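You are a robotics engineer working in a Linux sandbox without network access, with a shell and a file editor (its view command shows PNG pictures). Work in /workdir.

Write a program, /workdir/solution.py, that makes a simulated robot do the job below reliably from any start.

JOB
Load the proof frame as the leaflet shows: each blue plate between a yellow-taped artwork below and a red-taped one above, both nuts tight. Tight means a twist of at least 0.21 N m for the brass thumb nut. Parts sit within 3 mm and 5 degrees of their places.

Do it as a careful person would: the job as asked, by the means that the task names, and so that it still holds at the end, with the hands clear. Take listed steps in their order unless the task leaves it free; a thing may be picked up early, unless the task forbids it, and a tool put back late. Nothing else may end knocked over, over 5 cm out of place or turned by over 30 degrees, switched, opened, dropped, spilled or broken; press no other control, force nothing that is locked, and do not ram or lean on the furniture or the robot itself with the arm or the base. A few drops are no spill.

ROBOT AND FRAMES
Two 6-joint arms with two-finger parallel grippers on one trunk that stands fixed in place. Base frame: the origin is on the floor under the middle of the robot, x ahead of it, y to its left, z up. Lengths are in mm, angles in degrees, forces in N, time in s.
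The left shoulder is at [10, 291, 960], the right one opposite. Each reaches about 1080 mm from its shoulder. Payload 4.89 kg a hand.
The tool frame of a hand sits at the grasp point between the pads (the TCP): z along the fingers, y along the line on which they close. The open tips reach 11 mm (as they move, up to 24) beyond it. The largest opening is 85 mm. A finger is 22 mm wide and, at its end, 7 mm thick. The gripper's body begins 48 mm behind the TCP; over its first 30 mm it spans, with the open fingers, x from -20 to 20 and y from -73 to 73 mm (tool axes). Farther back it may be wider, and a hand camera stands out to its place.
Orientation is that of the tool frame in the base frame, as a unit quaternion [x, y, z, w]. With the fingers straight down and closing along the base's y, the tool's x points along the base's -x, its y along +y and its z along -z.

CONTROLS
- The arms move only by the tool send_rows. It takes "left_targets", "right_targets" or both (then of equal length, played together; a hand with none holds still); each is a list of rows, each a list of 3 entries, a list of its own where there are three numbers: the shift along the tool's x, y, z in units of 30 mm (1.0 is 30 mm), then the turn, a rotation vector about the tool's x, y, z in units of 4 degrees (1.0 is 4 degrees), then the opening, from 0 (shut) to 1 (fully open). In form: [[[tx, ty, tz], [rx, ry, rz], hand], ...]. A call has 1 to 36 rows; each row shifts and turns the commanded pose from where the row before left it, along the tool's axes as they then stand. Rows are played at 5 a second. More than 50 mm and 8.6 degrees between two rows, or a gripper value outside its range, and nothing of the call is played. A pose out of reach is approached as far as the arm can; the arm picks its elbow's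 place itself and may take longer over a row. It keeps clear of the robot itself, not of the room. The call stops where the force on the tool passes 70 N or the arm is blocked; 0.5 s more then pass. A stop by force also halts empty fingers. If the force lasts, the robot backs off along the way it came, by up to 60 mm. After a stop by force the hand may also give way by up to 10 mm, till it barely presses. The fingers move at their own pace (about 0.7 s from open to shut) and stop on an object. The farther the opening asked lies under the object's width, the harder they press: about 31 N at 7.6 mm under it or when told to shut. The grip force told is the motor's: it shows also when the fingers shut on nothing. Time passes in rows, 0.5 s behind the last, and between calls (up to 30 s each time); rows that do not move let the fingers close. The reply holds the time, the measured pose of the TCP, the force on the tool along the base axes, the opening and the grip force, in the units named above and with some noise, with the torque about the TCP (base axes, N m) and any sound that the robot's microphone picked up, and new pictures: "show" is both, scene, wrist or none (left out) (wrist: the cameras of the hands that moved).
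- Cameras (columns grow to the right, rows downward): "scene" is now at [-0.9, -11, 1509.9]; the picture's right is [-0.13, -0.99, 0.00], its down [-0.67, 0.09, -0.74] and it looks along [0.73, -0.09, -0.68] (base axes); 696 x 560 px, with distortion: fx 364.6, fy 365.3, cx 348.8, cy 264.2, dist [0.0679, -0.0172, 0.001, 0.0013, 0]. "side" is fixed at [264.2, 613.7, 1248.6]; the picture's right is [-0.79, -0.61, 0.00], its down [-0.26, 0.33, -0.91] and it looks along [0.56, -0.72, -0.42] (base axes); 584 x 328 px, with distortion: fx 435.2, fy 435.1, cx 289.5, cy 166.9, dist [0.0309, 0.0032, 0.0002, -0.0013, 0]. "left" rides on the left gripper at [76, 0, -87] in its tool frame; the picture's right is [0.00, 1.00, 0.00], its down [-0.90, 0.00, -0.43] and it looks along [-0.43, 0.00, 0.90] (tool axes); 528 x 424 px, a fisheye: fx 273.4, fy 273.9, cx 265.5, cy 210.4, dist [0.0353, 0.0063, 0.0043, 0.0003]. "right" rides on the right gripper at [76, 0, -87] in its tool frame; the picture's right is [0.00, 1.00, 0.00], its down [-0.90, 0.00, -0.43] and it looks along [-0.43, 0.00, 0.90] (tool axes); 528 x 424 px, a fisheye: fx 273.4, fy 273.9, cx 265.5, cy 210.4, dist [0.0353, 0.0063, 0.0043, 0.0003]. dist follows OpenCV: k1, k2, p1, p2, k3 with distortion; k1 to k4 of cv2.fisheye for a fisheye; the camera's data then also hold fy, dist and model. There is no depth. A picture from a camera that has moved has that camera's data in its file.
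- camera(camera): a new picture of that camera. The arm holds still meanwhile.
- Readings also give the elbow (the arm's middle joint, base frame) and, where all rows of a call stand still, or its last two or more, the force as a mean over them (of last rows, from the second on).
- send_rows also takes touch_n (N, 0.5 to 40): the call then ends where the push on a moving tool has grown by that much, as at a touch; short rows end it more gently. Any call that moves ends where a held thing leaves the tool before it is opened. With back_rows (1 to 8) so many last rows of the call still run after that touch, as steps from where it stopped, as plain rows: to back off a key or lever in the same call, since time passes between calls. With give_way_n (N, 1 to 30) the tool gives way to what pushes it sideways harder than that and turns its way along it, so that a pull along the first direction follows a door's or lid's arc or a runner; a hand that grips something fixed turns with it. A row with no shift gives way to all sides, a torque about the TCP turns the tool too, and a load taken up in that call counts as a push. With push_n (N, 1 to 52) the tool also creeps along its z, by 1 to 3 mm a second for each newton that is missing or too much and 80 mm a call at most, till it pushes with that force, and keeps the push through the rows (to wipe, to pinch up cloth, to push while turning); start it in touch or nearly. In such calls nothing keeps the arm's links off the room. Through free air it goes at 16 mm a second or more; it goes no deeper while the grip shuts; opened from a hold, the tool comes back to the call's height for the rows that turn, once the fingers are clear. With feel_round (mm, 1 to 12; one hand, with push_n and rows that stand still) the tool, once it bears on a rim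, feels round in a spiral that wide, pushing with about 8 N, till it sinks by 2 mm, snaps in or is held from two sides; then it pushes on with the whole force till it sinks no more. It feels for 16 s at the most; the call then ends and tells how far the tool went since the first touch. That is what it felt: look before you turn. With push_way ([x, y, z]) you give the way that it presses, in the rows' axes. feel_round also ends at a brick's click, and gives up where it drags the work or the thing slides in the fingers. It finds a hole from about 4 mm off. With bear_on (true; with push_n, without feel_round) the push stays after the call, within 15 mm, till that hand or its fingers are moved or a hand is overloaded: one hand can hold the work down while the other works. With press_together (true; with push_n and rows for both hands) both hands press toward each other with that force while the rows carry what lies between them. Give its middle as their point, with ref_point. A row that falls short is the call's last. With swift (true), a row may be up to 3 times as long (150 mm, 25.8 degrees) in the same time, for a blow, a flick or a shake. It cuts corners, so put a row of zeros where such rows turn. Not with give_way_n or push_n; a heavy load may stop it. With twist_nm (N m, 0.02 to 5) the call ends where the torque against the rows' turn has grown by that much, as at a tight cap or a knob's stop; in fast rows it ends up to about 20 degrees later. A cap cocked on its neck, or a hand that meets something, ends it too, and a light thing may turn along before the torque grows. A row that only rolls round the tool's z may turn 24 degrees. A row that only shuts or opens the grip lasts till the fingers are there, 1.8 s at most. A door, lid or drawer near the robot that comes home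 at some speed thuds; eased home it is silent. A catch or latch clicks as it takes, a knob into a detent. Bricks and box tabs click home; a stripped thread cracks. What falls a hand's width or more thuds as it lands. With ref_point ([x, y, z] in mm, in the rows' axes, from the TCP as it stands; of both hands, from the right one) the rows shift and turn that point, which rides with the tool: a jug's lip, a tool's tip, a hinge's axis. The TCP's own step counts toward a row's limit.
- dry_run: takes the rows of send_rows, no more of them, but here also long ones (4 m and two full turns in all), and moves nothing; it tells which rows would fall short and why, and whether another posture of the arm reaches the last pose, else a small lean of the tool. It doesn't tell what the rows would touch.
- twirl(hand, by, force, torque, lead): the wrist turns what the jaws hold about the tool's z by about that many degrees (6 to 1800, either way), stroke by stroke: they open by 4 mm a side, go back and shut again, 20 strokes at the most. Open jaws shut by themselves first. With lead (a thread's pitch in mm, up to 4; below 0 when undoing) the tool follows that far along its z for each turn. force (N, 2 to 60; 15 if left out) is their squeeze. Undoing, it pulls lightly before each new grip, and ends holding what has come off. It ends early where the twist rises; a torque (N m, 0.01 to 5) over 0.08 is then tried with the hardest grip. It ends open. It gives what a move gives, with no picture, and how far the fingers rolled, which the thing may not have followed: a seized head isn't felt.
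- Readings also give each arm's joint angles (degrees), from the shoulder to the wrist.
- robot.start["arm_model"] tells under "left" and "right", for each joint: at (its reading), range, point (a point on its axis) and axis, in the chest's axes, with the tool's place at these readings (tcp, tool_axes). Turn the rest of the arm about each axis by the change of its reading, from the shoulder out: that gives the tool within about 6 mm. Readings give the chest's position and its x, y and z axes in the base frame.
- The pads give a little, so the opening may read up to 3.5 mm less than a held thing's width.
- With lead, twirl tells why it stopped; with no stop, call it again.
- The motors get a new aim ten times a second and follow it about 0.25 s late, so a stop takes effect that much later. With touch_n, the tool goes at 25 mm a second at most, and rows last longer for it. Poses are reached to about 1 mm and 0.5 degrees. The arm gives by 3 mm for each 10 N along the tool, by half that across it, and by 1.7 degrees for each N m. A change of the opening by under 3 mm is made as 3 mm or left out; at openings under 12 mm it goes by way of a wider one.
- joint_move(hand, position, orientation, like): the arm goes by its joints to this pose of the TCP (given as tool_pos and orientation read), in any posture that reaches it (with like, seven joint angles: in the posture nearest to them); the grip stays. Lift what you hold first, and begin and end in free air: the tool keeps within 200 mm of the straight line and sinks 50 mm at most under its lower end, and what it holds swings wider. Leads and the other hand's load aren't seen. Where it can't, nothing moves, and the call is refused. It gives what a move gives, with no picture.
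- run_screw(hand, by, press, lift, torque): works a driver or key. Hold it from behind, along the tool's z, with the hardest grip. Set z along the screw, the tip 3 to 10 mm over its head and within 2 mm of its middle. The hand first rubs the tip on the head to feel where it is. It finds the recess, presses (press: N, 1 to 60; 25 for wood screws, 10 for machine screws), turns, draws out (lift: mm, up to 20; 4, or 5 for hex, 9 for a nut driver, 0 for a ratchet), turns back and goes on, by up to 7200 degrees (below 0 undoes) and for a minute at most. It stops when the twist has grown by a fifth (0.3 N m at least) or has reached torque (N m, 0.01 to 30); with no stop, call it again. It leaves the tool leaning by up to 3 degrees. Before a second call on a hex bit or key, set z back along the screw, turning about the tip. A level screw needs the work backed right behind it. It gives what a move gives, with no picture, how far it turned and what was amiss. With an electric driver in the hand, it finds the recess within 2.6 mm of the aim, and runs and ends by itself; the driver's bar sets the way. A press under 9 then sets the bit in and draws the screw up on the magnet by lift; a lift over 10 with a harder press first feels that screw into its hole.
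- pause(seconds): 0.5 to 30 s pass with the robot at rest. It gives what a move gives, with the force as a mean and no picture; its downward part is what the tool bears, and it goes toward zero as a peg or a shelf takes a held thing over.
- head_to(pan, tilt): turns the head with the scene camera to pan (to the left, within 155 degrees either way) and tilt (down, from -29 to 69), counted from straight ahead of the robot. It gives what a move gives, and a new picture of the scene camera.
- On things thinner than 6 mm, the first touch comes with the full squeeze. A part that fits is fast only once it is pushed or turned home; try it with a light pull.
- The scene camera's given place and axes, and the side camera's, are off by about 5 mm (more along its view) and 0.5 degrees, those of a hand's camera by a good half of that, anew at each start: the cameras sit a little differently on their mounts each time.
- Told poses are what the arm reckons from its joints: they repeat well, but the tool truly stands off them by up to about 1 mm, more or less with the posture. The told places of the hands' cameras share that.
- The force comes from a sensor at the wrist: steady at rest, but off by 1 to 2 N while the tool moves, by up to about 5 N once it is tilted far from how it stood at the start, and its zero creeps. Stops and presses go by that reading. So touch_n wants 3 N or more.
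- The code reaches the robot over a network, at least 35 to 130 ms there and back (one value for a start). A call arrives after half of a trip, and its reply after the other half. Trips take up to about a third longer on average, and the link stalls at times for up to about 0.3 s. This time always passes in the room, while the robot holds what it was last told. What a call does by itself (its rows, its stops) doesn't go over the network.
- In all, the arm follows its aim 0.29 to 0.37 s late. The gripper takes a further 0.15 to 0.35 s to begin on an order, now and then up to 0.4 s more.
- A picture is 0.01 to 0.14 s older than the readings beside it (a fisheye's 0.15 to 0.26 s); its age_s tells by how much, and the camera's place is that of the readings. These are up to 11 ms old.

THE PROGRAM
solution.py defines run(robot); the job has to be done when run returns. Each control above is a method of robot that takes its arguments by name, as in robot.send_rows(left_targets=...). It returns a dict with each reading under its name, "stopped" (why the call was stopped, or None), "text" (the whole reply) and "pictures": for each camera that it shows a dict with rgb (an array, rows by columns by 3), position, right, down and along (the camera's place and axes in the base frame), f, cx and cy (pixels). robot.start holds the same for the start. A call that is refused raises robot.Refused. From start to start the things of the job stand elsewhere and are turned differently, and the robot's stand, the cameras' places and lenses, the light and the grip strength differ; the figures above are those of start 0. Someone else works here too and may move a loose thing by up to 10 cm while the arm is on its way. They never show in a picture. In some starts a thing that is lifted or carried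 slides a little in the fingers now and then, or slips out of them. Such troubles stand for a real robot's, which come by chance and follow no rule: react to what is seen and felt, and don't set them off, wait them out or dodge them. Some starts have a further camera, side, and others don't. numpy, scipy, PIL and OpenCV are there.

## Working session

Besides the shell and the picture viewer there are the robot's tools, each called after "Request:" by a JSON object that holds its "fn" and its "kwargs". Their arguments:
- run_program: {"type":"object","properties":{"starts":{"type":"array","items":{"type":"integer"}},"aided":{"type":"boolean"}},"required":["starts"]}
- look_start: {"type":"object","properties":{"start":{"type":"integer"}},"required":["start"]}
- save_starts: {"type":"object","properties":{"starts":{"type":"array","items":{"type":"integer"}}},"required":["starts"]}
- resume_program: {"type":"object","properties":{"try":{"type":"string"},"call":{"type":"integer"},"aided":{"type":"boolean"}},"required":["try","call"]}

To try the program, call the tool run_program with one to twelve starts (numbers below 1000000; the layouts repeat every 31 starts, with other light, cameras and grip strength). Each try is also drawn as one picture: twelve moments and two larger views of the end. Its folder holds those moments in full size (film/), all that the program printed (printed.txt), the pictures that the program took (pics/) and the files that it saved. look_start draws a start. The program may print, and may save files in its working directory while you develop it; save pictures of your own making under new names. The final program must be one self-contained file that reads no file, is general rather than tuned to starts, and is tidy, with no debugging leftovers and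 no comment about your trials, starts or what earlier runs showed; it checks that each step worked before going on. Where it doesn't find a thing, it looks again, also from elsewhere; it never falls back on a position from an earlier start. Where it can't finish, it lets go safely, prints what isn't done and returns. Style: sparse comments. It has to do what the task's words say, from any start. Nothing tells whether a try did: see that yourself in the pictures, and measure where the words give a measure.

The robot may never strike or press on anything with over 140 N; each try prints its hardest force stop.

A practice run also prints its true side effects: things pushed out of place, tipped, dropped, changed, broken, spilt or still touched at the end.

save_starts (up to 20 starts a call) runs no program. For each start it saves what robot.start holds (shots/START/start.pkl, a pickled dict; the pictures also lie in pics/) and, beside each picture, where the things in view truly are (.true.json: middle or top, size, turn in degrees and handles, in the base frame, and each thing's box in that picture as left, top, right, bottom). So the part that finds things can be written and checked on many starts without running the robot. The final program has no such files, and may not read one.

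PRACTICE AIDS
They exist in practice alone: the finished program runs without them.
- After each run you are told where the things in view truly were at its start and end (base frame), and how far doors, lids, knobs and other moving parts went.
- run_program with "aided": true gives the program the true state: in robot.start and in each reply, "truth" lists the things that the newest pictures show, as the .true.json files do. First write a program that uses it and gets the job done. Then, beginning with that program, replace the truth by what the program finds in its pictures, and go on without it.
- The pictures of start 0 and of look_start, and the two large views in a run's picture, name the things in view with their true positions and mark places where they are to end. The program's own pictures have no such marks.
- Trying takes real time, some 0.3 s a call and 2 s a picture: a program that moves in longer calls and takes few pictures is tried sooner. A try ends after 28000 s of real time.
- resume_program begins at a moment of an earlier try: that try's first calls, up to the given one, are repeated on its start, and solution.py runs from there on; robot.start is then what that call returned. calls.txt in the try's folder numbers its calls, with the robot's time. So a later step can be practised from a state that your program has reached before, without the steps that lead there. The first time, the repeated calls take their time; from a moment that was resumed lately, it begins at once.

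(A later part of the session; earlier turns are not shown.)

```bash
cd /workdir && cat src/e_plan.py
```

```text
# ---------------------------------------------------------------- choosing grasps

# For sheets and for the lid: where along their length they may be taken, and the tips' heights above their underside.
PLACES = (-58, -45, -30, -15, -7, 0, 7, 15, 30, 45, 58), (-8, 0, 8)
TIP_HEIGHTS = (-6, -3, -1, .6), (-4, -1, 3.5)
# For round parts: where along their axis they may be pinched, and where on the pads (sideways, and in from the tip).
PINCHES = {'pin': (25, 17, 8), 'meter': (17, 10.5, 6), 'nut': (10, 7.5)}
PAD_SPOTS = [(0, 6), (0, 4), (0, 2.5), (-4, 3.5), (4, 3.5), (-8, 2.7), (8, 2.7), (-9.3, 4), (9.3, 4)]
LEANS = np.unique(np.outer((-1, 1), (0, 2, 4, 6, 9, 12, 16, 20, 25, 30, 35, 40, 45, 50, 55)))
MOST_LEAN = 62.
CLEAR_LIFT = 35.
MARGIN = 2
CAMERA = np.array(list(itertools.product((35, 100), (-22, 22), (-120, -72))), float)
Grasp = collections.namedtuple('Grasp', 'cost hand tool hold opening goal')


def block_points(blocks):
    """Points all over the blocks' faces."""
    points = []
    for corners in blocks:
        cube = corners.reshape(2, 2, 2, 3)
        counts = [int(norm(np.diff(cube, axis=axis)).max() / 8) + 2 for axis in range(3)]
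        grid = np.einsum('ia,jb,kc,abcd->ijkd', *(np.linspace([1, 0], [0, 1], n) for n in counts), cube)
        skin = np.ones(counts, bool)
        skin[1:-1, 1:-1, 1:-1] = False
        points.append(grid[skin])
    return np.vstack(points)


@functools.cache
def gripper_points(opening):
    return block_points(gripper_blocks(opening) + [CAMERA])


@functools.cache
def extremes(opening):
    """The corners of the hand, as homogeneous points."""
    return np.array([(*p, 1) for block in gripper_blocks(opening) + [CAMERA] for p in block])


def top_points(thing):
    """Points on the upper faces of a thing, the highest last."""
    points = []
    for x0, x1, y0, y1, _, z in SOLID[thing.kind]:
        slices = z if tilt_of(thing.T) < 1 else np.arange(0, z + .1, .7) if thing.kind in ROUND else (0, z)
        P = np.stack(np.meshgrid(np.arange(x0, x1 + .1, .7), np.arange(y0, y1 + .1, .7), slices), -1).reshape(-1, 3)
        P = apply(thing.T, P[norm(P[:, :2]) <= x1] if thing.kind in ROUND else P)
        points.append(P[np.argsort(P[:, 2])])
    return points


def underside(thing):
    return thing.blocks()[0][:, 2].min()


def covers(upper, thing):
    """Whether a flat part lies over a thing."""
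    if upper is thing or upper.kind in ROUND:
        return False
    T = face_up(upper.kind, upper.T)
    P = apply(inverse(T), block_points(thing.blocks()))
    gaps = -P[:, 2:] / max(T[2, 2], .1)
    above = np.abs(P + gaps * T[2, :3])[:, :2] < np.divide(SIZE[upper.kind][:2], 2) + 1
    return (above & (gaps > 2)).all(1).any()


def gap_between(thing, other):
    return cdist(*(block_points(t.blocks())[:, :2] for t in (thing, other))).min()


class Relief:
    """The heights of things on a millimetre grid, widened by a tight and by a roomy margin."""

    def __init__(self, things, level, front=0, margin=MARGIN):
        self.level, self.margin = level, margin
        top = np.zeros((1400, 1800), np.float32)
        top[int(max(front, 0)):] = level - 1.6
        for P in itertools.chain(*map(top_points, things)):
            cells = self.cells(P)
            top[cells] = np.maximum(top[cells], P[:, 2])
        self.tight, self.roomy = (cv2.dilate(top, cv2.getStructuringElement(cv2.MORPH_ELLIPSE, (2 * r + 1,) * 2))
                                  for r in (margin, 7))

    @staticmethod
    def cells(P):
        return tuple(np.clip(P[:, :2] + [.5, 1000.5], 0, [1399, 1799]).astype(int).T)

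    def crowding(self, tool, opening, width):
        """The cost of having the hand here, with the jaws anywhere from width to opening."""
        P = apply(tool, np.vstack([gripper_points(round(opening)), gripper_points(round(width))]))
        cells = self.cells(P)
        if (P[:, 2] - self.tight[cells]).min() < self.margin - 1 or apply(tool, CAMERA)[:, 2].min() < self.level + 8:
            return np.inf
        return 15. * ((P[:, 2] - self.roomy[cells]).min() < 1)

    def guesses(self, kind, centre, extent, step=2.):
        """Middles and axes of a round part for all the ways in which it might rest around centre."""
        _, width, height = SIZE[kind]
        ranges = (np.arange(c - e, c + e + .1, step) for c, e in zip(centre, np.broadcast_to(extent, 2)))
        places = np.stack(np.meshgrid(*ranges, 0), -1).reshape(-1, 3)

        def floor(offset):
            return np.maximum(self.tight[self.cells(places + offset)], self.level)

        def guess(z, axis):
            return np.stack([np.c_[places[:, :2], z], np.broadcast_to(axis, places.shape)], 1)

        guesses = [guess(floor(0) + height / 2, axis) for axis in [UP] + [-UP] * (kind != 'pin')]
        for yaw in range(0, 180, 10):
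            axis = turn([0, 0, yaw])[0]
            low, high = (floor(s * height * axis) for s in (-.45, .45))
            pitch = np.arcsin(np.clip((high - low) / height, -1, 1))
            leaning = np.outer(np.cos(pitch), axis) + np.outer(np.sin(pitch), UP)
            guesses += [guess(floor(0) + width / 2, axis), guess((low + high + width) / 2, leaning)[np.abs(pitch) > .1]]
        return np.vstack(guesses)

    def lift_to_clear(self, P):
        return (np.maximum(self.roomy[self.cells(P)], self.level + RAIL_TOP) - P[:, 2]).max()

    def bears(self, thing):
        """Whether the thing's place is free."""
        return all(self.roomy[self.cells(P)].max() < underside(thing) + 2 for P in top_points(thing))

    def leaves_free(self, thing):
        return self.tight[self.cells(block_points(thing.blocks()))].max() < self.level


def strain(hand, tools, wall, margin=3):
    """The cost of these tool poses for the arm, infinite where it can't take them."""
    spare = np.minimum(spare_reach(hand, tools), spare_reach(hand, tools, CLEAR_LIFT))
    roll = np.abs(np.degrees(np.arctan2(-tools[..., 1, 0], -tools[..., 0, 0])))
    lean = np.degrees(np.arccos(np.clip(-tools[..., 2, 2], -1, 1)))
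    possible = ((spare > margin) & (wrist_of(tools)[..., 1] > wall) & (roll < 135)
                & (lean < MOST_LEAN) & (tools[..., 0, 2] > -.62))
    return np.where(possible, .04 * roll + .15 * np.maximum(20 - spare, 0) + 1.5 * np.maximum(lean - 50, 0), np.inf)


def combinations(*ranges):
    return (a.ravel().astype(float) for a in np.meshgrid(*ranges))


def poses(positions, rotations):
    T = np.tile(np.eye(4), (len(positions), 1, 1))
    T[:, :3, :3], T[:, :3, 3] = rotations, positions
    return T


def euler(axes, *angles):
    return Rotation.from_euler(axes, np.stack(angles, -1), degrees=True).as_matrix()


def lean_cost(lean, R):
    """Leaning costs more with the camera on the low side."""
    return np.abs(lean) * np.where(R[:, 2, 0] < -.01, 1.3, 1)


def grasps(thing, level, front, margin=MARGIN):
    """Ways to take a thing: tool poses, the same in the thing's frame once gripped, openings and costs."""
    if thing.kind in ROUND:
        return round_grasps(thing, level)
    return [np.concatenate(parts) for parts in zip(edge_grasps(thing, level, front, margin), face_grasps(thing))]


def round_grasps(thing, level):
    kind, T = thing.kind, thing.T
    _, width, height = SIZE[kind]
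    axis = T[:3, 2]
    heading = np.degrees(np.arctan2(axis[1], axis[0])) * (tilt_of(T) > 1)
    yaw, lean, spot, pinch, play = combinations(range(0, 360, 15), LEANS, range(len(PAD_SPOTS)), PINCHES[kind], (17, 9))
    x, depth = np.array(PAD_SPOTS)[spot.astype(int)].T
    R = euler('ZY', heading + yaw, lean) @ DOWN
    closing = R[:, :, 1]
    by_ends = (np.abs(closing @ axis) > .99) & (pinch == height / 2) & (abs(axis[2]) < .1)
    span = np.where(by_ends, height, width)
    middle = T[:3, 3] + np.outer(pinch, axis)
    tools = poses(middle - R[:, :, 0] * x[:, None] - R[:, :, 2] * (tip_length(span) - depth)[:, None], R)

    # Closing jaws square the part up.
    z = np.where(by_ends[:, None], axis, axis - closing * (closing @ axis)[:, None]) + 1e-9 * UP
    z /= norm(z)[:, None]
    y = np.where(by_ends[:, None], T[:3, 1], closing)
    gripped = poses(middle - z * pinch[:, None], np.stack([np.cross(y, z), y, z], 2))

    corner = middle[:, 2] + depth * R[:, 2, 2] - 11 * np.abs(R[:, 2, 0]) - x * R[:, 2, 0]
    keep = (by_ends | (np.abs(closing @ axis) < .2) & (np.abs(x) < 9)) & (corner > level - .5)
    cost = (lean_cost(lean, R) + 2 * (6 - depth) + 1.8 * np.abs(x) + 6 * (play < 10) + 30 * by_ends
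            + 2 * (pinch != PINCHES[kind][0]))
    return tools[keep], np.linalg.inv(gripped[keep]) @ tools[keep], (span + play)[keep], cost[keep]


def edge_grasps(thing, level, front, margin):
    kind, T = thing.kind, face_up(thing.kind, thing.T)
    _, width, height = SIZE[kind]
    roll = np.degrees(np.arctan2(T[2, 1], T[2, 2]))
    skews, places, plays = (-25, -12, 0, 12, 25), PLACES[kind == 'lid'], (14, 7)
    if kind == 'lid':
        skews, leans, askew, plays = (0,), np.arange(-33, 34, 3), 25, (14, 7, 4)
    elif T[2, 3] < level + 2:
        skews, leans, askew = (0,), np.zeros(1), 10
    else:
        leans, askew = np.arange(-32, 33, 4), 10 if T[2, 3] - abs(T[2, 1]) * width / 2 < level + 3 else 20
    leans = leans[(np.abs(leans - roll) < askew) & (np.abs(leans - roll / 2) < abs(roll) / 2 + 10)]
    flip, skew, lean, along, side, depth, play = combinations((0, 180), skews, leans, places, LEANS[2:-2],
                                                              TIP_HEIGHTS[kind == 'lid'], plays)
    sense, mismatch = np.cos(np.radians(flip)), roll - lean
    R = euler('ZXY', yaw_of(T) + flip + skew, lean * sense, side) @ DOWN

    span = width * np.cos(np.radians(mismatch)) + height * np.abs(np.sin(np.radians(mismatch)))
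    tip = tip_length(span)
    fingers = np.outer(span, (-.5, .5))
    corners = R[:, 2, 1:2] * fingers + (R[:, 2, 2] * tip - 11 * np.abs(R[:, 2, 0]))[:, None]
    middle = apply(T, np.stack([along, 0 * along, 0 * along + height / 2], 1))
    edges = middle[:, 2:] - T[2, 2] * height / 2 + T[2, 1] * np.outer(sense, (-.5, .5)) * width
    overhangs = middle[:, 0] + 40 * np.abs(R[:, 0, 1]) + 15 < front
    lowest = np.where(overhangs, 0, level) - corners.min(1) + 7 * np.abs(R[:, 2, 1])
    z = np.maximum((edges + depth[:, None] - corners).min(1), lowest)
    overlap = (edges + T[2, 2] * height - corners - z[:, None]).min(1)

    # The strip of the pads that meets the thing is centred on its middle.
    across = np.linspace(-11, 11, 23)
    deep = ((middle[:, 2] - z)[:, None] - R[:, 2, :1] * across) / R[:, 2, 2:]
    meets = deep <= np.maximum(tip, deep.min(1))[:, None]
    x, d = ((meets * a).sum(1) / meets.sum(1) for a in (across, deep))
    tools = poses(middle - R[:, :, 0] * x[:, None] - R[:, :, 2] * d[:, None], R)
    tools[:, 2, 3] = z

    # Closing jaws square up a skewed sheet, and roll the thick lid parallel to themselves if it nearly is.
    yields = (kind == 'lid') * (np.abs(mismatch) < 10) * mismatch
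    settle = turn(np.outer(yields, T[:3, 0]) - np.outer(skew, UP))
    settled = poses(middle, settle) @ poses(tools[:, :3, 3] - middle, R)

    slant = np.radians(np.abs(skew))
    openings = span / np.cos(slant) + np.where(np.abs(side) < 15, 22, 9) * np.tan(slant) + play
    cost = (lean_cost(side, R) + 2 * np.abs(lean) + 2 * np.abs(mismatch) + .4 * np.abs(along) + 1.5 * np.abs(skew)
            + 2 * (depth - depth.min(initial=0)) + 40 * (depth > -2) * (kind != 'lid')
            + 6 * (play < 10) + 20 * (play < 5) + 30 * np.maximum(2.5 - overlap, 0))
    # A skewed sheet must meet the pads' whole width, or it wedges under their tips.
    square = (skew == 0) | (overlap - 22 * np.abs(R[:, 2, 0]) > 1.8)
    # To topple over, a sheet has to hang from its upper end.
    hangs = (thing.T[2, 2] > 0) | (np.abs(side) < 35) | (along * sense * np.sign(side) >= 30)
    keep = (overlap > .8 + margin / 2) & square & hangs & (openings <= 85)
    return tools[keep], inverse(thing.T) @ settled[keep], openings[keep], cost[keep]


def face_grasps(thing):
    """Ways to stand a steeply leaning part up on its low edge and take it by its faces."""
    T, (_, width, height) = thing.T, SIZE[thing.kind]
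    rise = abs(T[2, 1]) * width / 2
    depths = (20, 13, 7) if rise > 16 else ()
    flip, along, side, depth = combinations((0, 180), PLACES[thing.kind == 'lid'], LEANS[np.abs(LEANS) <= 20], depths)
    R = euler('ZY', yaw_of(T) + flip, side) @ DOWN
    opening = np.abs(T[2, 2:0:-1]) @ (width, height) + 9
    tips = middle_of(thing) + np.outer(along, T[:3, 0]) + np.outer(rise - depth, UP)
    tools = poses(tips - R[:, :, 2] * tip_length(opening), R)
    pitch = -np.degrees(np.arcsin(T[2, 0]))
    upright = euler('ZYX', yaw_of(T), pitch, 90 * np.sign(T[2, 1])) if depths else np.eye(3)
    stood = pose(middle_of(thing) + (width / 2 - rise) * UP, upright) @ pose((0, 0, -height / 2))
    return tools, inverse(stood) @ tools, opening + 0 * side, 80 + 2 * np.abs(side) + .4 * np.abs(along) - depth


def tipped(kind, holds, goal):
    """The tool poses, relative to the goal, from which a flat part settles there once it is let go.

    The jaws stay level if they can, with the part resting on a long edge. To turn over, it stands on its end."""
    flip = inverse(goal) @ face_up(kind, goal)
    holds = flip @ holds
    x, y, z = holds[:, :3, 2].T
    roll = np.clip(np.degrees(np.arctan2(y, -z)), -65, 65)
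    angles = np.where(z[:, None] > .3, np.outer(np.sign(x), (0, 80, 0)), np.outer(roll, (-1, 0, 0)))
    pivots = np.cross(np.sign(angles), UP) * SIZE[kind] / 2
    return flip @ poses(pivots, turn(angles)) @ poses(-pivots, np.eye(3)) @ holds


# ---------------------------------------------------------------- sliding sheets over the bench

# Where a sheet may be pushed: poses on its edges, with x pointing inward.
PUSH_POINTS = [flat(x, 28, 0, -90) for x in (-58, -30, 0, 30, 58)] + [flat(70, y, 0, 180) for y in (-18, 0, 18)]
PUSH_POINTS += [flat(0, 0, 0, 180) @ point for point in PUSH_POINTS]
DRAG_SPOTS = list(itertools.product((0, -30, 30, -58, 58), (-16, 16)))
Push = collections.namedtuple('Push', 'hand tools goal lift presses')


def give(T, point, obstacles, step=5., radius=50.):
    """The least motion by which a sheet yields to a step of the finger without entering an obstacle, or None."""
    P = apply(inverse(T), obstacles)[:, :2]
    gaps = np.abs(P) - (70, 28)
    gap = gaps.max(1)
    near = (gap > -3) & (gap < 8)
    normals = np.vstack([(-np.sign(P) * (gaps == gap[:, None]))[near], point[:2, 0]])
    P = np.vstack([P[near], point[:2, 3]])
    arms = (P[:, 0] * normals[:, 1] - P[:, 1] * normals[:, 0]) / radius
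    E = np.vstack([normals.T, arms, np.r_[np.minimum(-gap[near], 0), step] / step])
    rest = E @ nnls(E, np.array([0, 0, 0, 1.]))[0] - (0, 0, 0, 1)
    if rest[3] > -.25:
        return None
    x, y, spin = -rest[:3] / rest[3] * step
    return T @ flat(x, y, 0, np.degrees(spin / radius))


def slides(T, obstacles):
    """The ways in which one push can slide a sheet: the point pushed and the sheet's poses."""
    obstacles = obstacles[norm(obstacles - T[:3, 3]) < 160]
    for point in PUSH_POINTS:
        way = [T]
        while len(way) < 15 and abs(wrap(yaw_of(way[-1]) - yaw_of(T))) < 40:
            way.append(give(way[-1], point, obstacles))
            if way[-1] is None:
                break
            if len(way) % 3 == 0:
                yield point, list(way)


def drags(T, thickness, obstacles):
    """The same for a fingertip that presses on the sheet and draws it toward the robot."""
    def overlap(T):
        return (np.abs(apply(inverse(T), obstacles)[:, :2]) < (71, 29)).all(1).sum()

    for heading in range(100, 261, 20):
        way = (shifted(T, turn([0, 0, heading]) @ (length, 0, 0)) for length in range(0, 121, 5))
        way = list(itertools.takewhile(lambda later: overlap(later) <= overlap(T), way))
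        for count, spot in itertools.product(range(4, len(way) + 1, 3), DRAG_SPOTS):
            yield flat(*spot, thickness, heading - yaw_of(T)), way[:count]


@functools.cache
def pushers(lift):
    """Poses of the shut fingers at a point that they push. On the bench they lean, so that their sharp edge leads."""
    tools = []
    for lean, swing, flip in itertools.product((4, 22) if lift else (22, 30, 38, 48), (0, -20, 20, -40, 40), (0, 180)):
        tool = hand_pose((0, 0, 0), swing + flip, lean * turn([0, 0, swing])[:2, 0])
        edge = apply(tool, (11 * np.sign(-tool[2, 0]), 0, tip_length(0)))
        tools.append(shifted(tool, -edge - (1 + 7 * abs(np.sin(np.radians(swing))), 0, -lift)))
    return np.array(tools)
```

```bash
cd /workdir && cat src/f_bench.py
```

```text
# ---------------------------------------------------------------- getting round the bench

PARKED = {'left': hand_pose((450, 500, 1000)), 'right': hand_pose((340, -330, 860))}
CRUISE = 85.
COUNT = {'meter': 1, 'nut': 2, 'yellow': 2, 'blue': 2, 'red': 2}


def fallen(kind):
    """The heights and rolls at which a flat part may lie after a fall."""
    rests = [(height, 0) for height in (8, 25, 42, 55)] + [(0, roll) for roll in (-55, -30, 30, 55)]
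    return [] if kind in ROUND else rests + [(8, 180)] * (kind in ARTWORKS)


class Bench:
    """What stands on the bench, and how the arms move and look above it."""

    def __init__(self, robot):
        self.robot = robot
        self.arms = {hand: Arm(robot, hand) for hand in HANDS}
        self.arm = self.arms['right']
        self.base = self.holder = None
        self.fixtures, self.loose, self.seated, self.tight = [], [], [], []
        self.lookouts, self.tried, self.failed = [], [], []
        self.margin = MARGIN
        self.stage = self.wanted = self.last_seen = None
        self.wall = self.front = -np.inf

    def placed(self):
        return [Thing(kind, self.base.T @ seat) for kind, seat in self.seated]

    def things(self):
        return [self.base] + self.fixtures + self.loose + self.placed()

    def in_hand(self):
        return [Thing(self.arm.held.kind, self.arm.carried())] if self.arm.held else []

    def hands(self):
        return sorted(HANDS, key=lambda hand: hand != self.arm.hand)

    def nearest_hand(self, p):
        return max(HANDS, key=lambda hand: spare_reach(hand, hand_pose(p)) + 60 * (hand == self.arm.hand))

    def within_reach(self, T):
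        T = shifted(T, [0, max(0, self.wall - 3 - wrist_of(T)[1]), 0])
        while spare_reach(self.arm.hand, T) < 1:
            back = (SHOULDER[self.arm.hand] - wrist_of(T)) * [1, 1, 0]
            T = shifted(T, 2 * back / norm(back))
        return T

    def follow(self, *goals, **options):
        """Moves along a route, bent inward where it leaves the arm's reach."""
        step = 30. if self.arm.held else 45.
        self.arm.move(*map(self.within_reach, self.arm.path(goals, step - 4, 7.)), step=step, **options)

    def relief(self, *without):
        things = [thing for thing in self.things() if thing not in without and thing.kind not in without]
        return Relief(things, self.arm.level, self.front, self.margin)

    def floor(self, kind):
        """What a fallen round part may rest on. It rolls under loose sheets."""
        things = [self.base] + [thing for thing in self.fixtures + self.placed() if thing.kind not in (kind, 'leaflet')]
        return Relief(things, self.arm.level)

    def at_height(self, T, height):
        """T with the lowest point of the hand and its load at this height above the bench."""
        return raised(T, self.arm.level + height - self.arm.lowest(T))

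    def headroom(self, route):
        """How high to travel along a route: a load is carried no higher than it has to be."""
        if not self.arm.held:
            return CRUISE
        relief, points = self.relief(), self.arm.points()
        return min(CRUISE, 14 + max(relief.lift_to_clear(apply(self.at_height(T, 0), points))
                                    for T in self.arm.path(route, 12, 4)))

    def travel(self, goal, opening=None):
        """Up, across above everything on the way, and gently down to the goal."""
        arm, route = self.arm, [goal]
        if arm.held and abs(yaw_and_lean(goal)[0] - yaw_and_lean(arm.aim)[0]) > 45:
            spot = goal[:3, 3] - (50, 0, 0)
            route = [pose(spot, arm.aim[:3, :3]), pose(spot, goal[:3, :3]), goal]
        elif arm.held and arm.held.kind in LAYERS and arm.aim[0, 3] > goal[0, 3] + 20:
            route = [pose((goal[0, 3], *arm.aim[1:3, 3]), arm.aim[:3, :3]), goal]
        if arm.held and not arm.holds_flat():
            route = arm.path(route, 1000, 19)
        height = self.headroom(route)
        start, *route = (max(T, self.at_height(T, height), key=lambda T: T[2, 3]) for T in [arm.aim] + route)
        if start[2, 3] > arm.aim[2, 3] + 2:
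            self.follow(start)
        if opening is not None:
            arm.asked = opening
        if route[-1][2, 3] > goal[2, 3] + 2:
            self.follow(*route)
            self.follow(goal, rest=2, touch_n=6)
        else:
            self.follow(*route, rest=2)

    def use(self, hand):
        if hand != self.arm.hand:
            self.travel(PARKED[self.arm.hand], 85)
            self.arm = self.arms[hand]
            self.relevel()
        return self.arm

    def relevel(self):
        """Each arm reckons the bench's height a little differently."""
        rise = self.arm.level - self.base.T[2, 3]
        for thing in [self.base] + self.fixtures + self.loose:
            thing.T = raised(thing.T, rise)

    def look_from(self, p, yaw=0., lean=(0, 0), most_lean=20):
        """A picture with the hand at p, leaning or staying short if that is too far."""
        back = (SHOULDER[self.arm.hand] - p)[:2]
        for extra in range(0, most_lean + 1, 5):
            T = hand_pose(p, yaw, lean + extra * back / norm(back))
            if spare_reach(self.arm.hand, T) > 3:
                break
        self.travel(T, None if self.arm.held else 85)
        return hide(self.arm.look(), self.in_hand())

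    def sight_base(self):
        """The frame's base as the head camera sees it."""
        for pan, tilt in ((-12, 42), (-30, 42), (8, 42), (-12, 30)):
            view = View(self.robot.head_to(pan=pan, tilt=tilt)['pictures']['scene'])
            found = find(view, 'base', BENCH, (820, -100), (250, 500), 3, .55, 3.)
            if found:
                return Thing('base', found[0][0])
        raise Trouble('the frame is not in sight')

    def calibrate(self):
        """Measures the hand camera's mount and the bench's height on the frame's base."""
        arm, side = self.arm, SIDE[self.arm.hand]
        for attempt in range(3):
            shots = [((-25, 10, 190), 0, 0), ((-25, 170, 190), 0, 0), ((0, 95, 115), -90, 0), ((0, 95, 115), 0, -20),
                     ((0, 95, 115), 90, 0)]
            views = [self.look_from(self.base.T[:3, 3] + (x - 20 * attempt, y * side, z), yaw, (lean, 0))
                     for (x, y, z), yaw, lean in shots]
            for T, _ in find(views[0], 'base', BENCH, self.base.T[:2, 3], 40 + 50 * attempt, 2, .4, 3.)[:1]:
                mount, T, share = calibrate(views, arm.mount, T, OUTLINE['base'])
                if share > .7:
                    arm.mount, arm.level = mount, T[2, 3]
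                    self.relevel()
                    self.base.T = T
                    self.lookouts += [(arm.hand, view) for view in views[:2]]
                    return
        raise Trouble(f'the {arm.hand} camera does not make out the frame')

    def check_base(self, views, reaches=(4, 2), least=.5):
        """Keeps the pose of the base up to date."""
        views = [hide(view, self.placed() + self.in_hand()) for view in views]
        T, share = fit(views, self.base.T, OUTLINE['base'], (0, 1, 5), reaches, (1, 1, 1, .3, .3, .3), .12)
        if share > least:
            self.base.T = T
        return share > least

    def find_base(self):
        side, last = SIDE[self.arm.hand], self.base.T
        for offset in ((-25, 0, 200), (-60, 80 * side, 260), (-110, 0, 150)):
            view = self.look_from(last[:3, 3] + offset)
            if self.check_base([view]):
                return
            for self.base.T, _ in find(view, 'base', self.arm.level, last[:2, 3], 130, 4, .25, 3.):
                if abs(wrap(yaw_of(self.base.T) - yaw_of(last))) > 90:
                    self.base.T = self.base.T @ flat(0, 0, 0, 180)
                if self.check_base([view], (8, 4, 2), .65):
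                    return
            self.base.T = last
        raise Trouble('the frame is not where it was')

    def scan(self, view, lost=None):
        """Brings the list of loose parts up to date with a picture from high above. A lost one may lie in any way."""
        centre = view.T[:2, 3] + 110 * view.T[:2, 2] / norm(view.T[:2, 2])
        for kind, count in (COUNT | {'lid': 1} if lost == 'lid' else COUNT).items():
            places = [thing.T for thing in self.placed() if thing.kind == kind]
            if len(places) == count:
                continue
            rests = [(0, 0)] if kind in ROUND else [(8, 0)] if kind != lost else fallen(kind)
            least = .74 if kind in LAYERS else .62
            highest = STUD_TOP + 5 if kind == lost else DECK + 14
            found = [T for T, _ in find(view, kind, self.arm.level, centre, (230, 300), 4, least, rests=rests)
                     if all(apart(T, place) > 25 for place in places) and share_in_view(view, kind, T) > .75
                     and -8 < underside(Thing(kind, T)) - self.arm.level < highest]
            for thing in self.known(kind):
                gone = share_in_view(view, kind, thing.T) == 1 and refit([view], kind, thing.T)[1] < .3
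                if gone or any(apart(T, thing.T) < 25 or count == 1 for T in found):
                    self.loose.remove(thing)
            self.loose += [Thing(kind, T) for T in found[:count]]

    def known(self, kind):
        return [thing for thing in self.loose if thing.kind == kind]

    def sockets(self):
        return [self.holder.T @ pose((x, 0, 0)) for x in SOCKETS]

    def in_holder(self, thing):
        return thing.kind == 'pin' and any(norm((T - thing.T)[:3, 3]) < 3 for T in self.sockets())

    def check_holder(self, view):
        """Keeps the poses of the holder and of the pins in it up to date."""
        T, share = refit([view], 'holder', self.holder.T)
        if share < .6:
            found = find(hide(view, [self.base]), 'holder', self.arm.level, T[:2, 3], 130, 3, .65)
            if not found:
                raise Trouble('the holder of the pins is not where it was')
            T = found[0][0]
        for pin in [pin for pin in self.loose if self.in_holder(pin)]:
            pin.T = T @ inverse(self.holder.T) @ pin.T
        self.holder.T = T

    def look_round(self, thing):
        """Measures a round part that may lie in any way. False if it is not there."""
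        middle = middle_of(thing)
        above = np.r_[middle[:2], max(middle[2] + 60, self.arm.level + 78)]
        views = [self.look_from(above + offset, most_lean=30) for offset in ((20, -60, 0), (20, 60, 0), (65, 0, 0))]
        standing_pin = thing.kind == 'pin' and tilt_of(thing.T) < 1
        guesses = self.floor(thing.kind).guesses(thing.kind, middle[:2], 5 if standing_pin else 14)
        T, share = locate(views, thing.kind, guesses[guesses[:, 1, 2] == 1] if standing_pin else guesses)
        if share < (.25 if thing.kind != 'pin' else .02 if standing_pin else .07):
            return False
        thing.T = T
        return True

    def on_rails(self, views, T):
        """The lid's pose if it lies level on rails."""
        return fit(views, flat(*T[:2, 3], self.arm.level + RAIL_TOP, yaw_of(T)), OUTLINE['lid'])[0]

    def survey_middle(self):
        """Finds the lid on its stand and the holder of the pins."""
        for offset in ((0, 0, 190), (-60, 50, 230), (30, -40, 170), (-90, 90, 200), (-20, 60, 260)):
            view = self.look_from(self.base.T[:3, 3] + offset)
            self.scan(view)
            beside, level = hide(view, [self.base]), self.arm.level
            if not self.known('lid'):
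                behind = self.base.T[:2, 3] + (120, 0)
                for T, _ in find(beside, 'lid', level + RAIL_TOP, behind, (90, 140), 4, .55)[:1]:
                    self.loose.append(Thing('lid', self.on_rails([view], T)))
            if not self.holder:
                for T, _ in find(beside, 'holder', level, self.base.T[:2, 3], 260, 3, .78)[:1]:
                    self.holder = Thing('holder', T)
            if self.holder and self.known('lid'):
                break
        else:
            raise Trouble('the lid or the pins are not in sight')
        lid = self.known('lid')[0].T
        stand = flat(*lid[:2, 3], self.arm.level, yaw_of(lid) + 180 * (lid[0, 1] < 0))
        self.fixtures += [self.holder, Thing('stand', stand), Thing('leaflet', stand @ LEAFLET_BEHIND_STAND)]
        self.loose += [Thing('pin', T) for T in self.sockets()]
        self.wall = stand[1, 3] - 265

    def survey_side(self):
        """Finds the sheets and their rack on the side of the arm in use."""
        side, racks = SIDE[self.arm.hand], []
        for x, y, z in ((-70, 270, 250), (30, 300, 230), (-30, 220, 200)):
            view = self.look_from(self.base.T[:3, 3] + (x, y * side, z), most_lean=5)
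            self.lookouts.append((self.arm.hand, view))
            self.scan(view)
            sheets = [thing for thing in self.loose
                      if thing.kind in LAYERS and (thing.T - self.base.T)[1, 3] * side > 150]
            if sheets:
                centre = self.base.T[0, 3], np.median([thing.T[1, 3] for thing in sheets])
                opaque = [self.base] + self.known('blue')
                racks.append(find_rack(hide(view, opaque), self.arm.level, centre, 0))
            if len(sheets) >= 3 and len(racks) >= 2:
                break
        T, share = max(racks, key=lambda f: f[1], default=(None, 0))
        if share > .15:
            self.fixtures.append(Thing('rack', T))

    def find_front(self):
        """Measures where the bench's front edge is."""
        edge = line((0, 90, 0), (0, -90, 0), BRIGHT)
        for y in (-140, 0, 140):
            T = flat(self.holder.T[0, 3] - 80, self.holder.T[1, 3] + y, self.arm.level)
            view = self.look_from(T[:3, 3] + (130, 0, 150))
            T, share = fit([view], T, edge, (0,), (30, 12, 4, 2))
            if share > .8:
                self.front = T[0, 3]
                return
        raise Trouble("the bench's edge is not in sight")

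    def survey(self):
        for hand in HANDS:
            self.arm = self.arms[hand]
            self.travel(PARKED[hand], 85)
        self.base = self.sight_base()
        self.wall = self.base.T[1, 3] - 228
        self.calibrate()
        self.survey_middle()
        self.survey_side()
        self.use('left')
        self.calibrate()
        self.survey_side()

    def count_pins(self):
        """Looks which sockets of the holder have a pin."""
        self.use(self.nearest_hand(self.holder.T[:3, 3]))
        view = self.look_from(self.holder.T[:3, 3] + (10, 0, 130))
        self.check_holder(view)
        self.loose = [thing for thing in self.loose if not self.in_holder(thing)]
        self.loose += [Thing('pin', T) for T in self.sockets() if is_filled(view, raised(T, 12))]

    def pick_out(self, kind, pictures):
        """Looks for a tumbled round part in pairs of pictures from the survey and from now."""
        others = [thing for thing in self.things() if thing.kind in ROUND + ('leaflet',)]
        if kind == 'pin':
            others += [Thing('pin', T) for T in self.sockets()]
            sights = [(hide(view, others, 5), changes(before, view, self.arm.level)) for before, view in pictures]
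        else:
            sheets = [thing for thing in self.loose if thing.kind in LAYERS]
            views = [hide(view, others + sheets) for _, view in pictures]
            sights = [(view, tint(view, kind)) for view in views]
        guesses = self.floor(kind).guesses(kind, self.base.T[:2, 3] - (20, 0), (200, 440), 2.5)
        for thing in others:
            guesses = guesses[norm(guesses[:, 0, :2] - thing.T[:2, 3]) > 10]
        guesses = likeliest(sights, kind, guesses)
        for guess in sorted(guesses, key=lambda guess: sum(norm(guess[0] - p) < 12 for p in self.tried))[:3]:
            self.tried.append(guess[0])
            thing = Thing(kind, round_pose(kind, *guess))
            self.use(self.nearest_hand(guess[0] + 70 * UP))
            if self.look_round(thing):
                self.loose.append(thing)
                return

    def sweep(self, kind):
        """Looks for a part that has gone missing, from all the places of the survey."""
        count, pictures = len(self.known(kind)), []
        if kind == 'pin':
            self.count_pins()
        hands = self.hands()
        for hand, before in sorted(self.lookouts, key=lambda lookout: hands.index(lookout[0])):
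            if len(self.known(kind)) > count:
                return
            self.use(hand)
            self.travel(before.tool, 85)
            view = self.arm.look()
            pictures.append((before, view))
            self.scan(view, kind)
        if kind in ROUND and len(self.known(kind)) <= count:
            self.pick_out(kind, pictures)
        for x, side in itertools.product((50, -90), (1, -1)):
            if kind not in ROUND and len(self.known(kind)) <= count:
                p = self.base.T[:3, 3] + (x, 150 * side, 190)
                self.use(self.nearest_hand(p))
                self.scan(self.look_from(p, -90 * side), kind)
        if len(self.known(kind)) <= count:
            raise Trouble(f'a {NAME[kind]} is nowhere in sight')
```

```bash
cd /workdir && sed -n 1,300p src/g_job.py
```

```text
# ---------------------------------------------------------------- the job

# The parts' seats on the base, in the order of the leaflet.
SEATS = {'meter': [flat(0, 0, FLOOR)],
         'pin': [flat(x, HOLE_Y, DECK - 16) for x in PIN_HOLES],
         'yellow': [flat(x, 0, DECK) for x in PEDESTALS],
         'blue': [flat(x, 0, DECK + 3) for x in PEDESTALS],
         'red': [flat(x, 0, DECK + 4) for x in PEDESTALS],
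         'lid': [flat(0, 0, DECK + 7)],
         'nut': [flat(x, 0, STUD_TOP - 8.5) for x in STUDS]}
# How high above its seat a part may be let go, being well into its holes.
ENGAGED = {'meter': 4, 'pin': 8, 'yellow': 9, 'blue': 9, 'red': 8.5, 'lid': 6, 'nut': 4}
NUT_HOME = DECK + 15.5
PROOF_TWIST, LAST_TWIST = .24, .35
PATIENCE = 30


class Job(Bench):

    def failures(self, tools):
        """How often the hand has failed at about these poses."""
        return sum((norm(tools[:, :3, 3] - T[:3, 3]) < 10) & ((tools[:, :3, :3] * T[:3, :3]).sum((1, 2)) > 2.96)
                   for T in self.failed)

    def fail(self, tool, reason):
        self.failed.append(tool)
        raise Trouble(reason)

    def best_grasp(self, thing, goals, exact, hands=HANDS, holding=False):
        """The cheapest way to take a thing and set it down at one of the goals, or None."""
        kind, here = thing.kind, self.relief(thing)
        there = self.relief(thing, *LAYERS) if exact and kind in LAYERS else here
        goals, extra = np.array([T for T, _ in goals]), np.array([cost for _, cost in goals])
        if holding:
            tools, holds, openings, base_costs = [self.arm.T], self.arm.hold[None], [None], np.zeros(1)
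        else:
            tools, holds, openings, base_costs = grasps(thing, self.arm.level, self.front, self.margin)
            base_costs = base_costs + 40 * self.failures(tools)
        if not len(holds):
            return None
        last_holds = holds if exact or kind in ROUND else tipped(kind, holds, goals[0])
        usable = (last_holds[:, :3, 2] @ goals[:, 2, :3].T).min(1) < -np.cos(np.radians(MOST_LEAN))
        if exact and kind not in ROUND:
            usable &= np.abs(holds[:, 2, 1]) < .1
        best = Grasp(np.inf, *[None] * 5)
        for hand in hands:
            costs = np.where(usable, base_costs, np.inf)
            if not holding:
                costs += strain(hand, tools, self.wall) + 6 * (hand != self.arm.hand)
            for i in np.argsort(costs):
                width = grip_width(kind, holds[i])
                if costs[i] + extra.min() >= best.cost:
                    break
                cost = costs[i] + (0 if holding else here.crowding(tools[i], openings[i], width))
                if cost >= best.cost:
                    continue
                ends = goals @ last_holds[i]
                totals = cost + extra + strain(hand, ends, self.wall - 6 * holding, 4 - 4 * holding)
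                if not exact:
                    totals[(ends[:, 2] @ extremes(round(width)).T).min(1) < self.arm.level - .6 - 2 * holding] = np.inf
                for j in np.argsort(totals):
                    if totals[j] >= best.cost:
                        break
                    total = totals[j] + min(there.crowding(raised(ends[j], excess), width + 10, width) + 15 * excess
                                            for excess in {0, 2 * holding})
                    if total < best.cost:
                        best = Grasp(total, hand, tools[i], holds[i], openings[i], goals[j])
        return best if best.hand else None

    def to_seat(self, thing, seat, **options):
        if thing.kind not in LAYERS and tilt_of(thing.T) > 1:
            return None
        yaws = range(0, 360, 15) if thing.kind in ROUND else (0,)
        return self.best_grasp(thing, [(self.base.T @ seat @ flat(0, 0, 0, yaw), 0) for yaw in yaws], True, **options)

    def resting_places(self, thing, tilt):
        """Free poses for a thing with its axis at this tilt: on the bench for round parts, raised for flat ones."""
        kind, level = thing.kind, self.arm.level
        racks = [rack.T for rack in self.fixtures if rack.kind == 'rack']
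        if kind in LAYERS:
            spots = [T @ flat(x, 0, RAIL_TOP, yaw) @ rolled(kind, tilt)
                     for T in racks for x in range(-105, 106, 15) for yaw in (-90, 90)]
        elif kind == 'lid':
            spots = [stand.T @ flat(0, y, RAIL_TOP, yaw) for stand in self.fixtures if stand.kind == 'stand'
                     for y in (0, -14) for yaw in (0, 180)]
            spots += [T @ flat(x, 0, RAIL_TOP, yaw) for T in racks if T[1, 3] > self.base.T[1, 3]
                      for x in (-110, -90, -65) for yaw in (-90, 90)]
            spots += [self.holder.T @ flat(x, 0, RAIL_TOP, yaw) for x in (-55, 0, 55) for yaw in (0, 180)]
        else:
            height = SIZE[kind][1 if tilt == 90 else 2] / 2
            axes = [turn([0, 0, yaw])[:, 0] for yaw in (90, 135, -135, -90)] if tilt == 90 else [UP * (1 - tilt / 90)]
            spots = [round_pose(kind, (self.base.T[0, 3] + x, self.base.T[1, 3] + y, level + height), axis)
                     for x in (-145, -115, -85) for y in range(-180, 241, 30) for axis in axes]
        relief = self.relief(thing)
        return [T for T in spots if relief.bears(Thing(kind, T))
                and (self.wanted in (None, thing) or gap_between(Thing(kind, T), self.wanted) > 30)]

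    def to_rest(self, thing, seat, rising=False, **options):
        """A way to a free spot from which the thing gets on with a fresh grip.

        If it can, a tumbled round part rises by a quarter turn and a sheet on its face turns over."""
        step = 90 if thing.kind in ROUND else 180
        tilt = step * round(tilt_of(thing.T) / step)
        # Which end of a pin is its point shows only once it lies flat.
        sure = thing.kind != 'pin' or abs(tilt_of(thing.T) - tilt) < 1
        for new_tilt in sorted({max(tilt - step * sure, 0), *[tilt] * (not rising)}):
            spots = self.resting_places(thing, new_tilt)
            yaws = (0,) if thing.kind not in ROUND else (0, 180) if new_tilt == 90 else range(0, 360, 45)
            for _ in range(8):
                goals = [(T @ flat(0, 0, 0, yaw), .05 * (apart(T, self.base.T @ seat) + apart(T, thing.T)))
                         for T in spots for yaw in yaws]
                grasp = goals and self.best_grasp(thing, goals, False, **options)
                if not grasp:
                    break
                was, thing.T = thing.T, grasp.goal
                onward = self.to_rest(thing, seat, rising=True) if new_tilt else self.to_seat(thing, seat)
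                thing.T = was
                if onward:
                    return grasp
                axis = 2 if thing.kind in ROUND else 0
                spots = [T for T in spots if apart(T, grasp.goal) > 40 or T[:3, axis] @ grasp.goal[:3, axis] < .9]
        return None

    def cost_to_take(self, thing, relief):
        """What it costs to take a sheet that lies on the bench."""
        tools, _, openings, costs = grasps(thing, self.arm.level, self.front)
        if len(costs) and relief.leaves_free(thing):
            costs = costs + np.minimum(*(strain(hand, tools, self.wall + 4, 6) for hand in HANDS))
            for i in np.argsort(costs)[:np.isfinite(costs).sum()]:
                crowding = relief.crowding(tools[i], openings[i], SIZE[thing.kind][1])
                if np.isfinite(crowding):
                    return costs[i] + 2 * crowding
        return np.inf

    def to_push(self, point, way, relief, height):
        """A push at a point on a sheet, or at one of its edge that is at this height above the bench, or None."""
        presses = point[2, 3] > 0
        points = np.array([way[0] @ point @ pose((0 if presses else -7, 0, 0))] + [T @ point for T in way])
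        lifts = (height - 3, height - .5, 0) if height > 5 and not presses else (0,)
        for lift, hand in itertools.product(lifts, self.hands()):
            options = points @ pushers(lift)[:, None]
            usable = np.isfinite(strain(hand, options, self.wall)).all(1) & (self.failures(options[:, 0]) == 0)
            for tools in options[usable]:
                if all(np.isfinite(relief.crowding(tool, 0, 0)) for tool in tools[::2]):
                    return Push(hand, tools, way[-1], lift, presses)
        return None

    def to_slide(self, thing):
        """The first of the pushes that bring a sheet to where it can be taken, or None.

        The thin plate has to overhang the bench's edge for that."""
        level, relief = self.arm.level, self.relief(thing)
        obstacles = np.vstack([P[::7] for other in self.things() if other is not thing and other.T[2, 3] < level + 3
                               for P in top_points(other)])
        obstacles = np.unique((obstacles[:, :2] / 2).round(), axis=0) * 2
        obstacles = np.c_[obstacles, np.full(len(obstacles), level)]
        low = max(self.front + 22, self.holder.T[0, 3] - 60), self.wall - 150
        high = self.holder.T[0, 3] + 360, self.wall + 690
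        order, visited = itertools.count(), set()
        lying = face_up(thing.kind, thing.T)
        queue = [(0, 0, 0, None, None, [flat(*lying[:2, 3], level, yaw_of(lying))])]
        best, least = None, np.inf
        while queue and queue[0][0] < least and len(visited) < 600:
            _, _, cost, first, point, way = heapq.heappop(queue)
            T = way[-1]
            cell = *(T[:2, 3] // 8), yaw_of(T) % 180 // 8
            if point is not None:
                height = 0 if first else (lying @ point)[2, 3] - level
                push = cell not in visited and self.to_push(point, way, relief, height)
                if not push:
                    continue
                first = first or push
                total = cost + self.cost_to_take(Thing(thing.kind, T), relief)
                if total < least:
                    best, least = first, total
            visited.add(cell)
            moves = list(slides(T, obstacles))
            if not first and tilt_of(lying) < 3:
                moves += drags(T, SIZE[thing.kind][2], obstacles)
            for point, way in moves:
                T, onward = way[-1], cost + 30 + 1.5 * len(way) + 60 * (point[2, 3] > 0)
                if (T[:2, 3] > low).all() and (T[:2, 3] < high).all():
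                    left = 1.5 * (T[0, 3] - low[0]) + 60 * abs(T[1, 0]) if thing.kind == 'blue' else 20
                    heapq.heappush(queue, (onward + left, next(order), onward, first, point, way))
        return best

    def plan(self, thing, seat):
        """A grasp for the thing, a push if it has to be slid first, or None."""
        if any(covers(other, thing) for other in self.loose):
            return None
        slidable = thing.kind in LAYERS and underside(thing) < self.arm.level + 4
        ways = [self.to_seat, self.to_rest] if thing.kind == self.stage else [self.to_rest]
        # A sheet that is pinched off the bench sits too shallow in the jaws to be seated well.
        for way in ways[::-1] if slidable and tilt_of(thing.T) < 3 else ways:
            grasp = way(thing, seat)
            if grasp:
                return grasp
        if slidable and thing.kind == 'blue' and np.isinf(self.front):
            self.find_front()
            return self.plan(thing, seat)
        return self.to_slide(thing) if slidable else None

    def in_the_way(self, thing, seat):
        """The loose part that has to go before the thing can be taken."""
        near = [other for other in self.loose if other is not thing and gap_between(other, thing) < 40]
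        for other in sorted(near, key=lambda other: (not covers(other, thing), gap_between(other, thing))):
            self.loose.remove(other)
            helps = covers(other, thing) or self.plan(thing, seat)
            self.loose.append(other)
            if helps:
                return other
        self.margin = 0
        raise Trouble(f'there is no safe way to take the {NAME[thing.kind]}')

    def inspect(self, thing, plan):
        """Measures a thing from close by, with the hand that is to take it."""
        self.use(plan.hand if plan else self.nearest_hand(thing.T[:3, 3]))
        kind = thing.kind
        if self.in_holder(thing):
            self.check_holder(self.close_view(thing, plan))
            return
        tumbled = kind == 'pin' or kind in ROUND and tilt_of(thing.T) > 1
        if not (not tumbled and self.look_square(thing, plan) or kind in ROUND and self.look_round(thing)):
            self.loose.remove(thing)
            raise Trouble(f'the {NAME[kind]} is not where it was')
        for twin in self.known(kind):
            if twin is not thing and norm(middle_of(twin) - middle_of(thing)) < .4 * SIZE[kind][1]:
                self.loose.remove(twin)

    def close_view(self, thing, plan):
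        if not isinstance(plan, Grasp):
            return self.look_from(thing.T[:3, 3] + (-20, 0, 130), most_lean=30)
        self.travel(raised(plan.tool, 65), plan.opening)
        return self.arm.look()

    def look_square(self, thing, plan):
        """Measures a flat part, or a round one that stands. False if it is not there."""
        kind, level = thing.kind, self.arm.level
        if kind == 'lid':
            views = [self.look_from(apply(thing.T, (x, 0, 0)) + (-25, 0, 115), most_lean=30) for x in (-110, 110)]
            self.check_base(views)
        else:
            views = [self.close_view(thing, plan)]
        T, share = refit(views, kind, thing.T)
        if max(abs(thing.T[2, 1]), abs(T[2, 1])) > .15 or kind == 'lid' and share < .7:
            length = SIZE[kind][0]
            views += [self.look_from(thing.T[:3, 3] + (0, side * length / 4, 110), -90 * side) for side in (1, -1)]
            T, share = refit(views, kind, thing.T)
        if share < (.8 if kind in ROUND else .7):
            rests = [(thing.T[2, 3] - level, 0)] + fallen(kind)
            starts = [T for view in views[-2:]
                      for T, _ in find(view, kind, level, thing.T[:2, 3], 30, 2, .5, rests=rests)]
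            T, share = max([(T, share)] + [refit(views, kind, T) for T in starts], key=lambda f: f[1])
        if share < (.8 if kind in ROUND else .45 if kind == 'lid' else .6):
            return False
        if kind == 'lid':
            on_rails = tilt_of(T) < 2 and abs(T[2, 3] - level - RAIL_TOP) < 3
            T = facing_its_holes(views, self.on_rails(views, T) if on_rails else T)
        thing.T = T
        return True

    def descend(self, T):
        if self.arm.feel(T, 5, 4):
            self.fail(T, 'something is in the way of the fingers')

    def touch_bench(self, T):
        """Sets the fingertips down on the bench, which they should meet at the tool pose T."""
        self.descend(raised(T, 4))
        if not self.arm.feel(raised(T, -5), 3, 1):
            self.fail(T, 'the bench is not felt where it should be')

    def push(self, thing, push):
        arm = self.use(push.hand)
        self.travel(raised(push.tools[0], CLEAR_LIFT), 0)
        if push.lift:
            self.descend(push.tools[0])
        else:
            self.touch_bench(push.tools[0])
        glide = (arm.T - push.tools[0])[2, 3] - .5
        way = [raised(T, glide) for T in push.tools]
        options = {'push_n': 4, 'push_way': list(-arm.aim[2, :3])} if push.presses else {'touch_n': 12}
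        arm.play(arm.path(way, 7.5, 5.) + way[-1:], **options)
        thing.T = push.goal @ rolled(thing.kind, 180 * (thing.T[2, 2] < 0))
        self.follow(raised(arm.aim, CLEAR_LIFT))

    def pinch_off_bench(self, thing, grasp):
        """Closes the jaws with the lower fingertip gliding on the bench."""
        arm, width = self.arm, grip_width(thing.kind, grasp.hold)

        def at(T, opening):
            opening = max(opening, width)
            T = nudge(T, [0, 0, tip_length(width) - tip_length(opening), 0, 0, 0])
            return raised(T, abs(T[2, 1]) * (opening - width) / 2)

        start = at(grasp.tool, grasp.opening)
        self.touch_bench(start)
        end = shifted(grasp.tool, (arm.aim - start)[:3, 3] + .5 * UP)
        openings = np.repeat(np.arange(grasp.opening, max(width - 7, 0), -3.2), 3)
```

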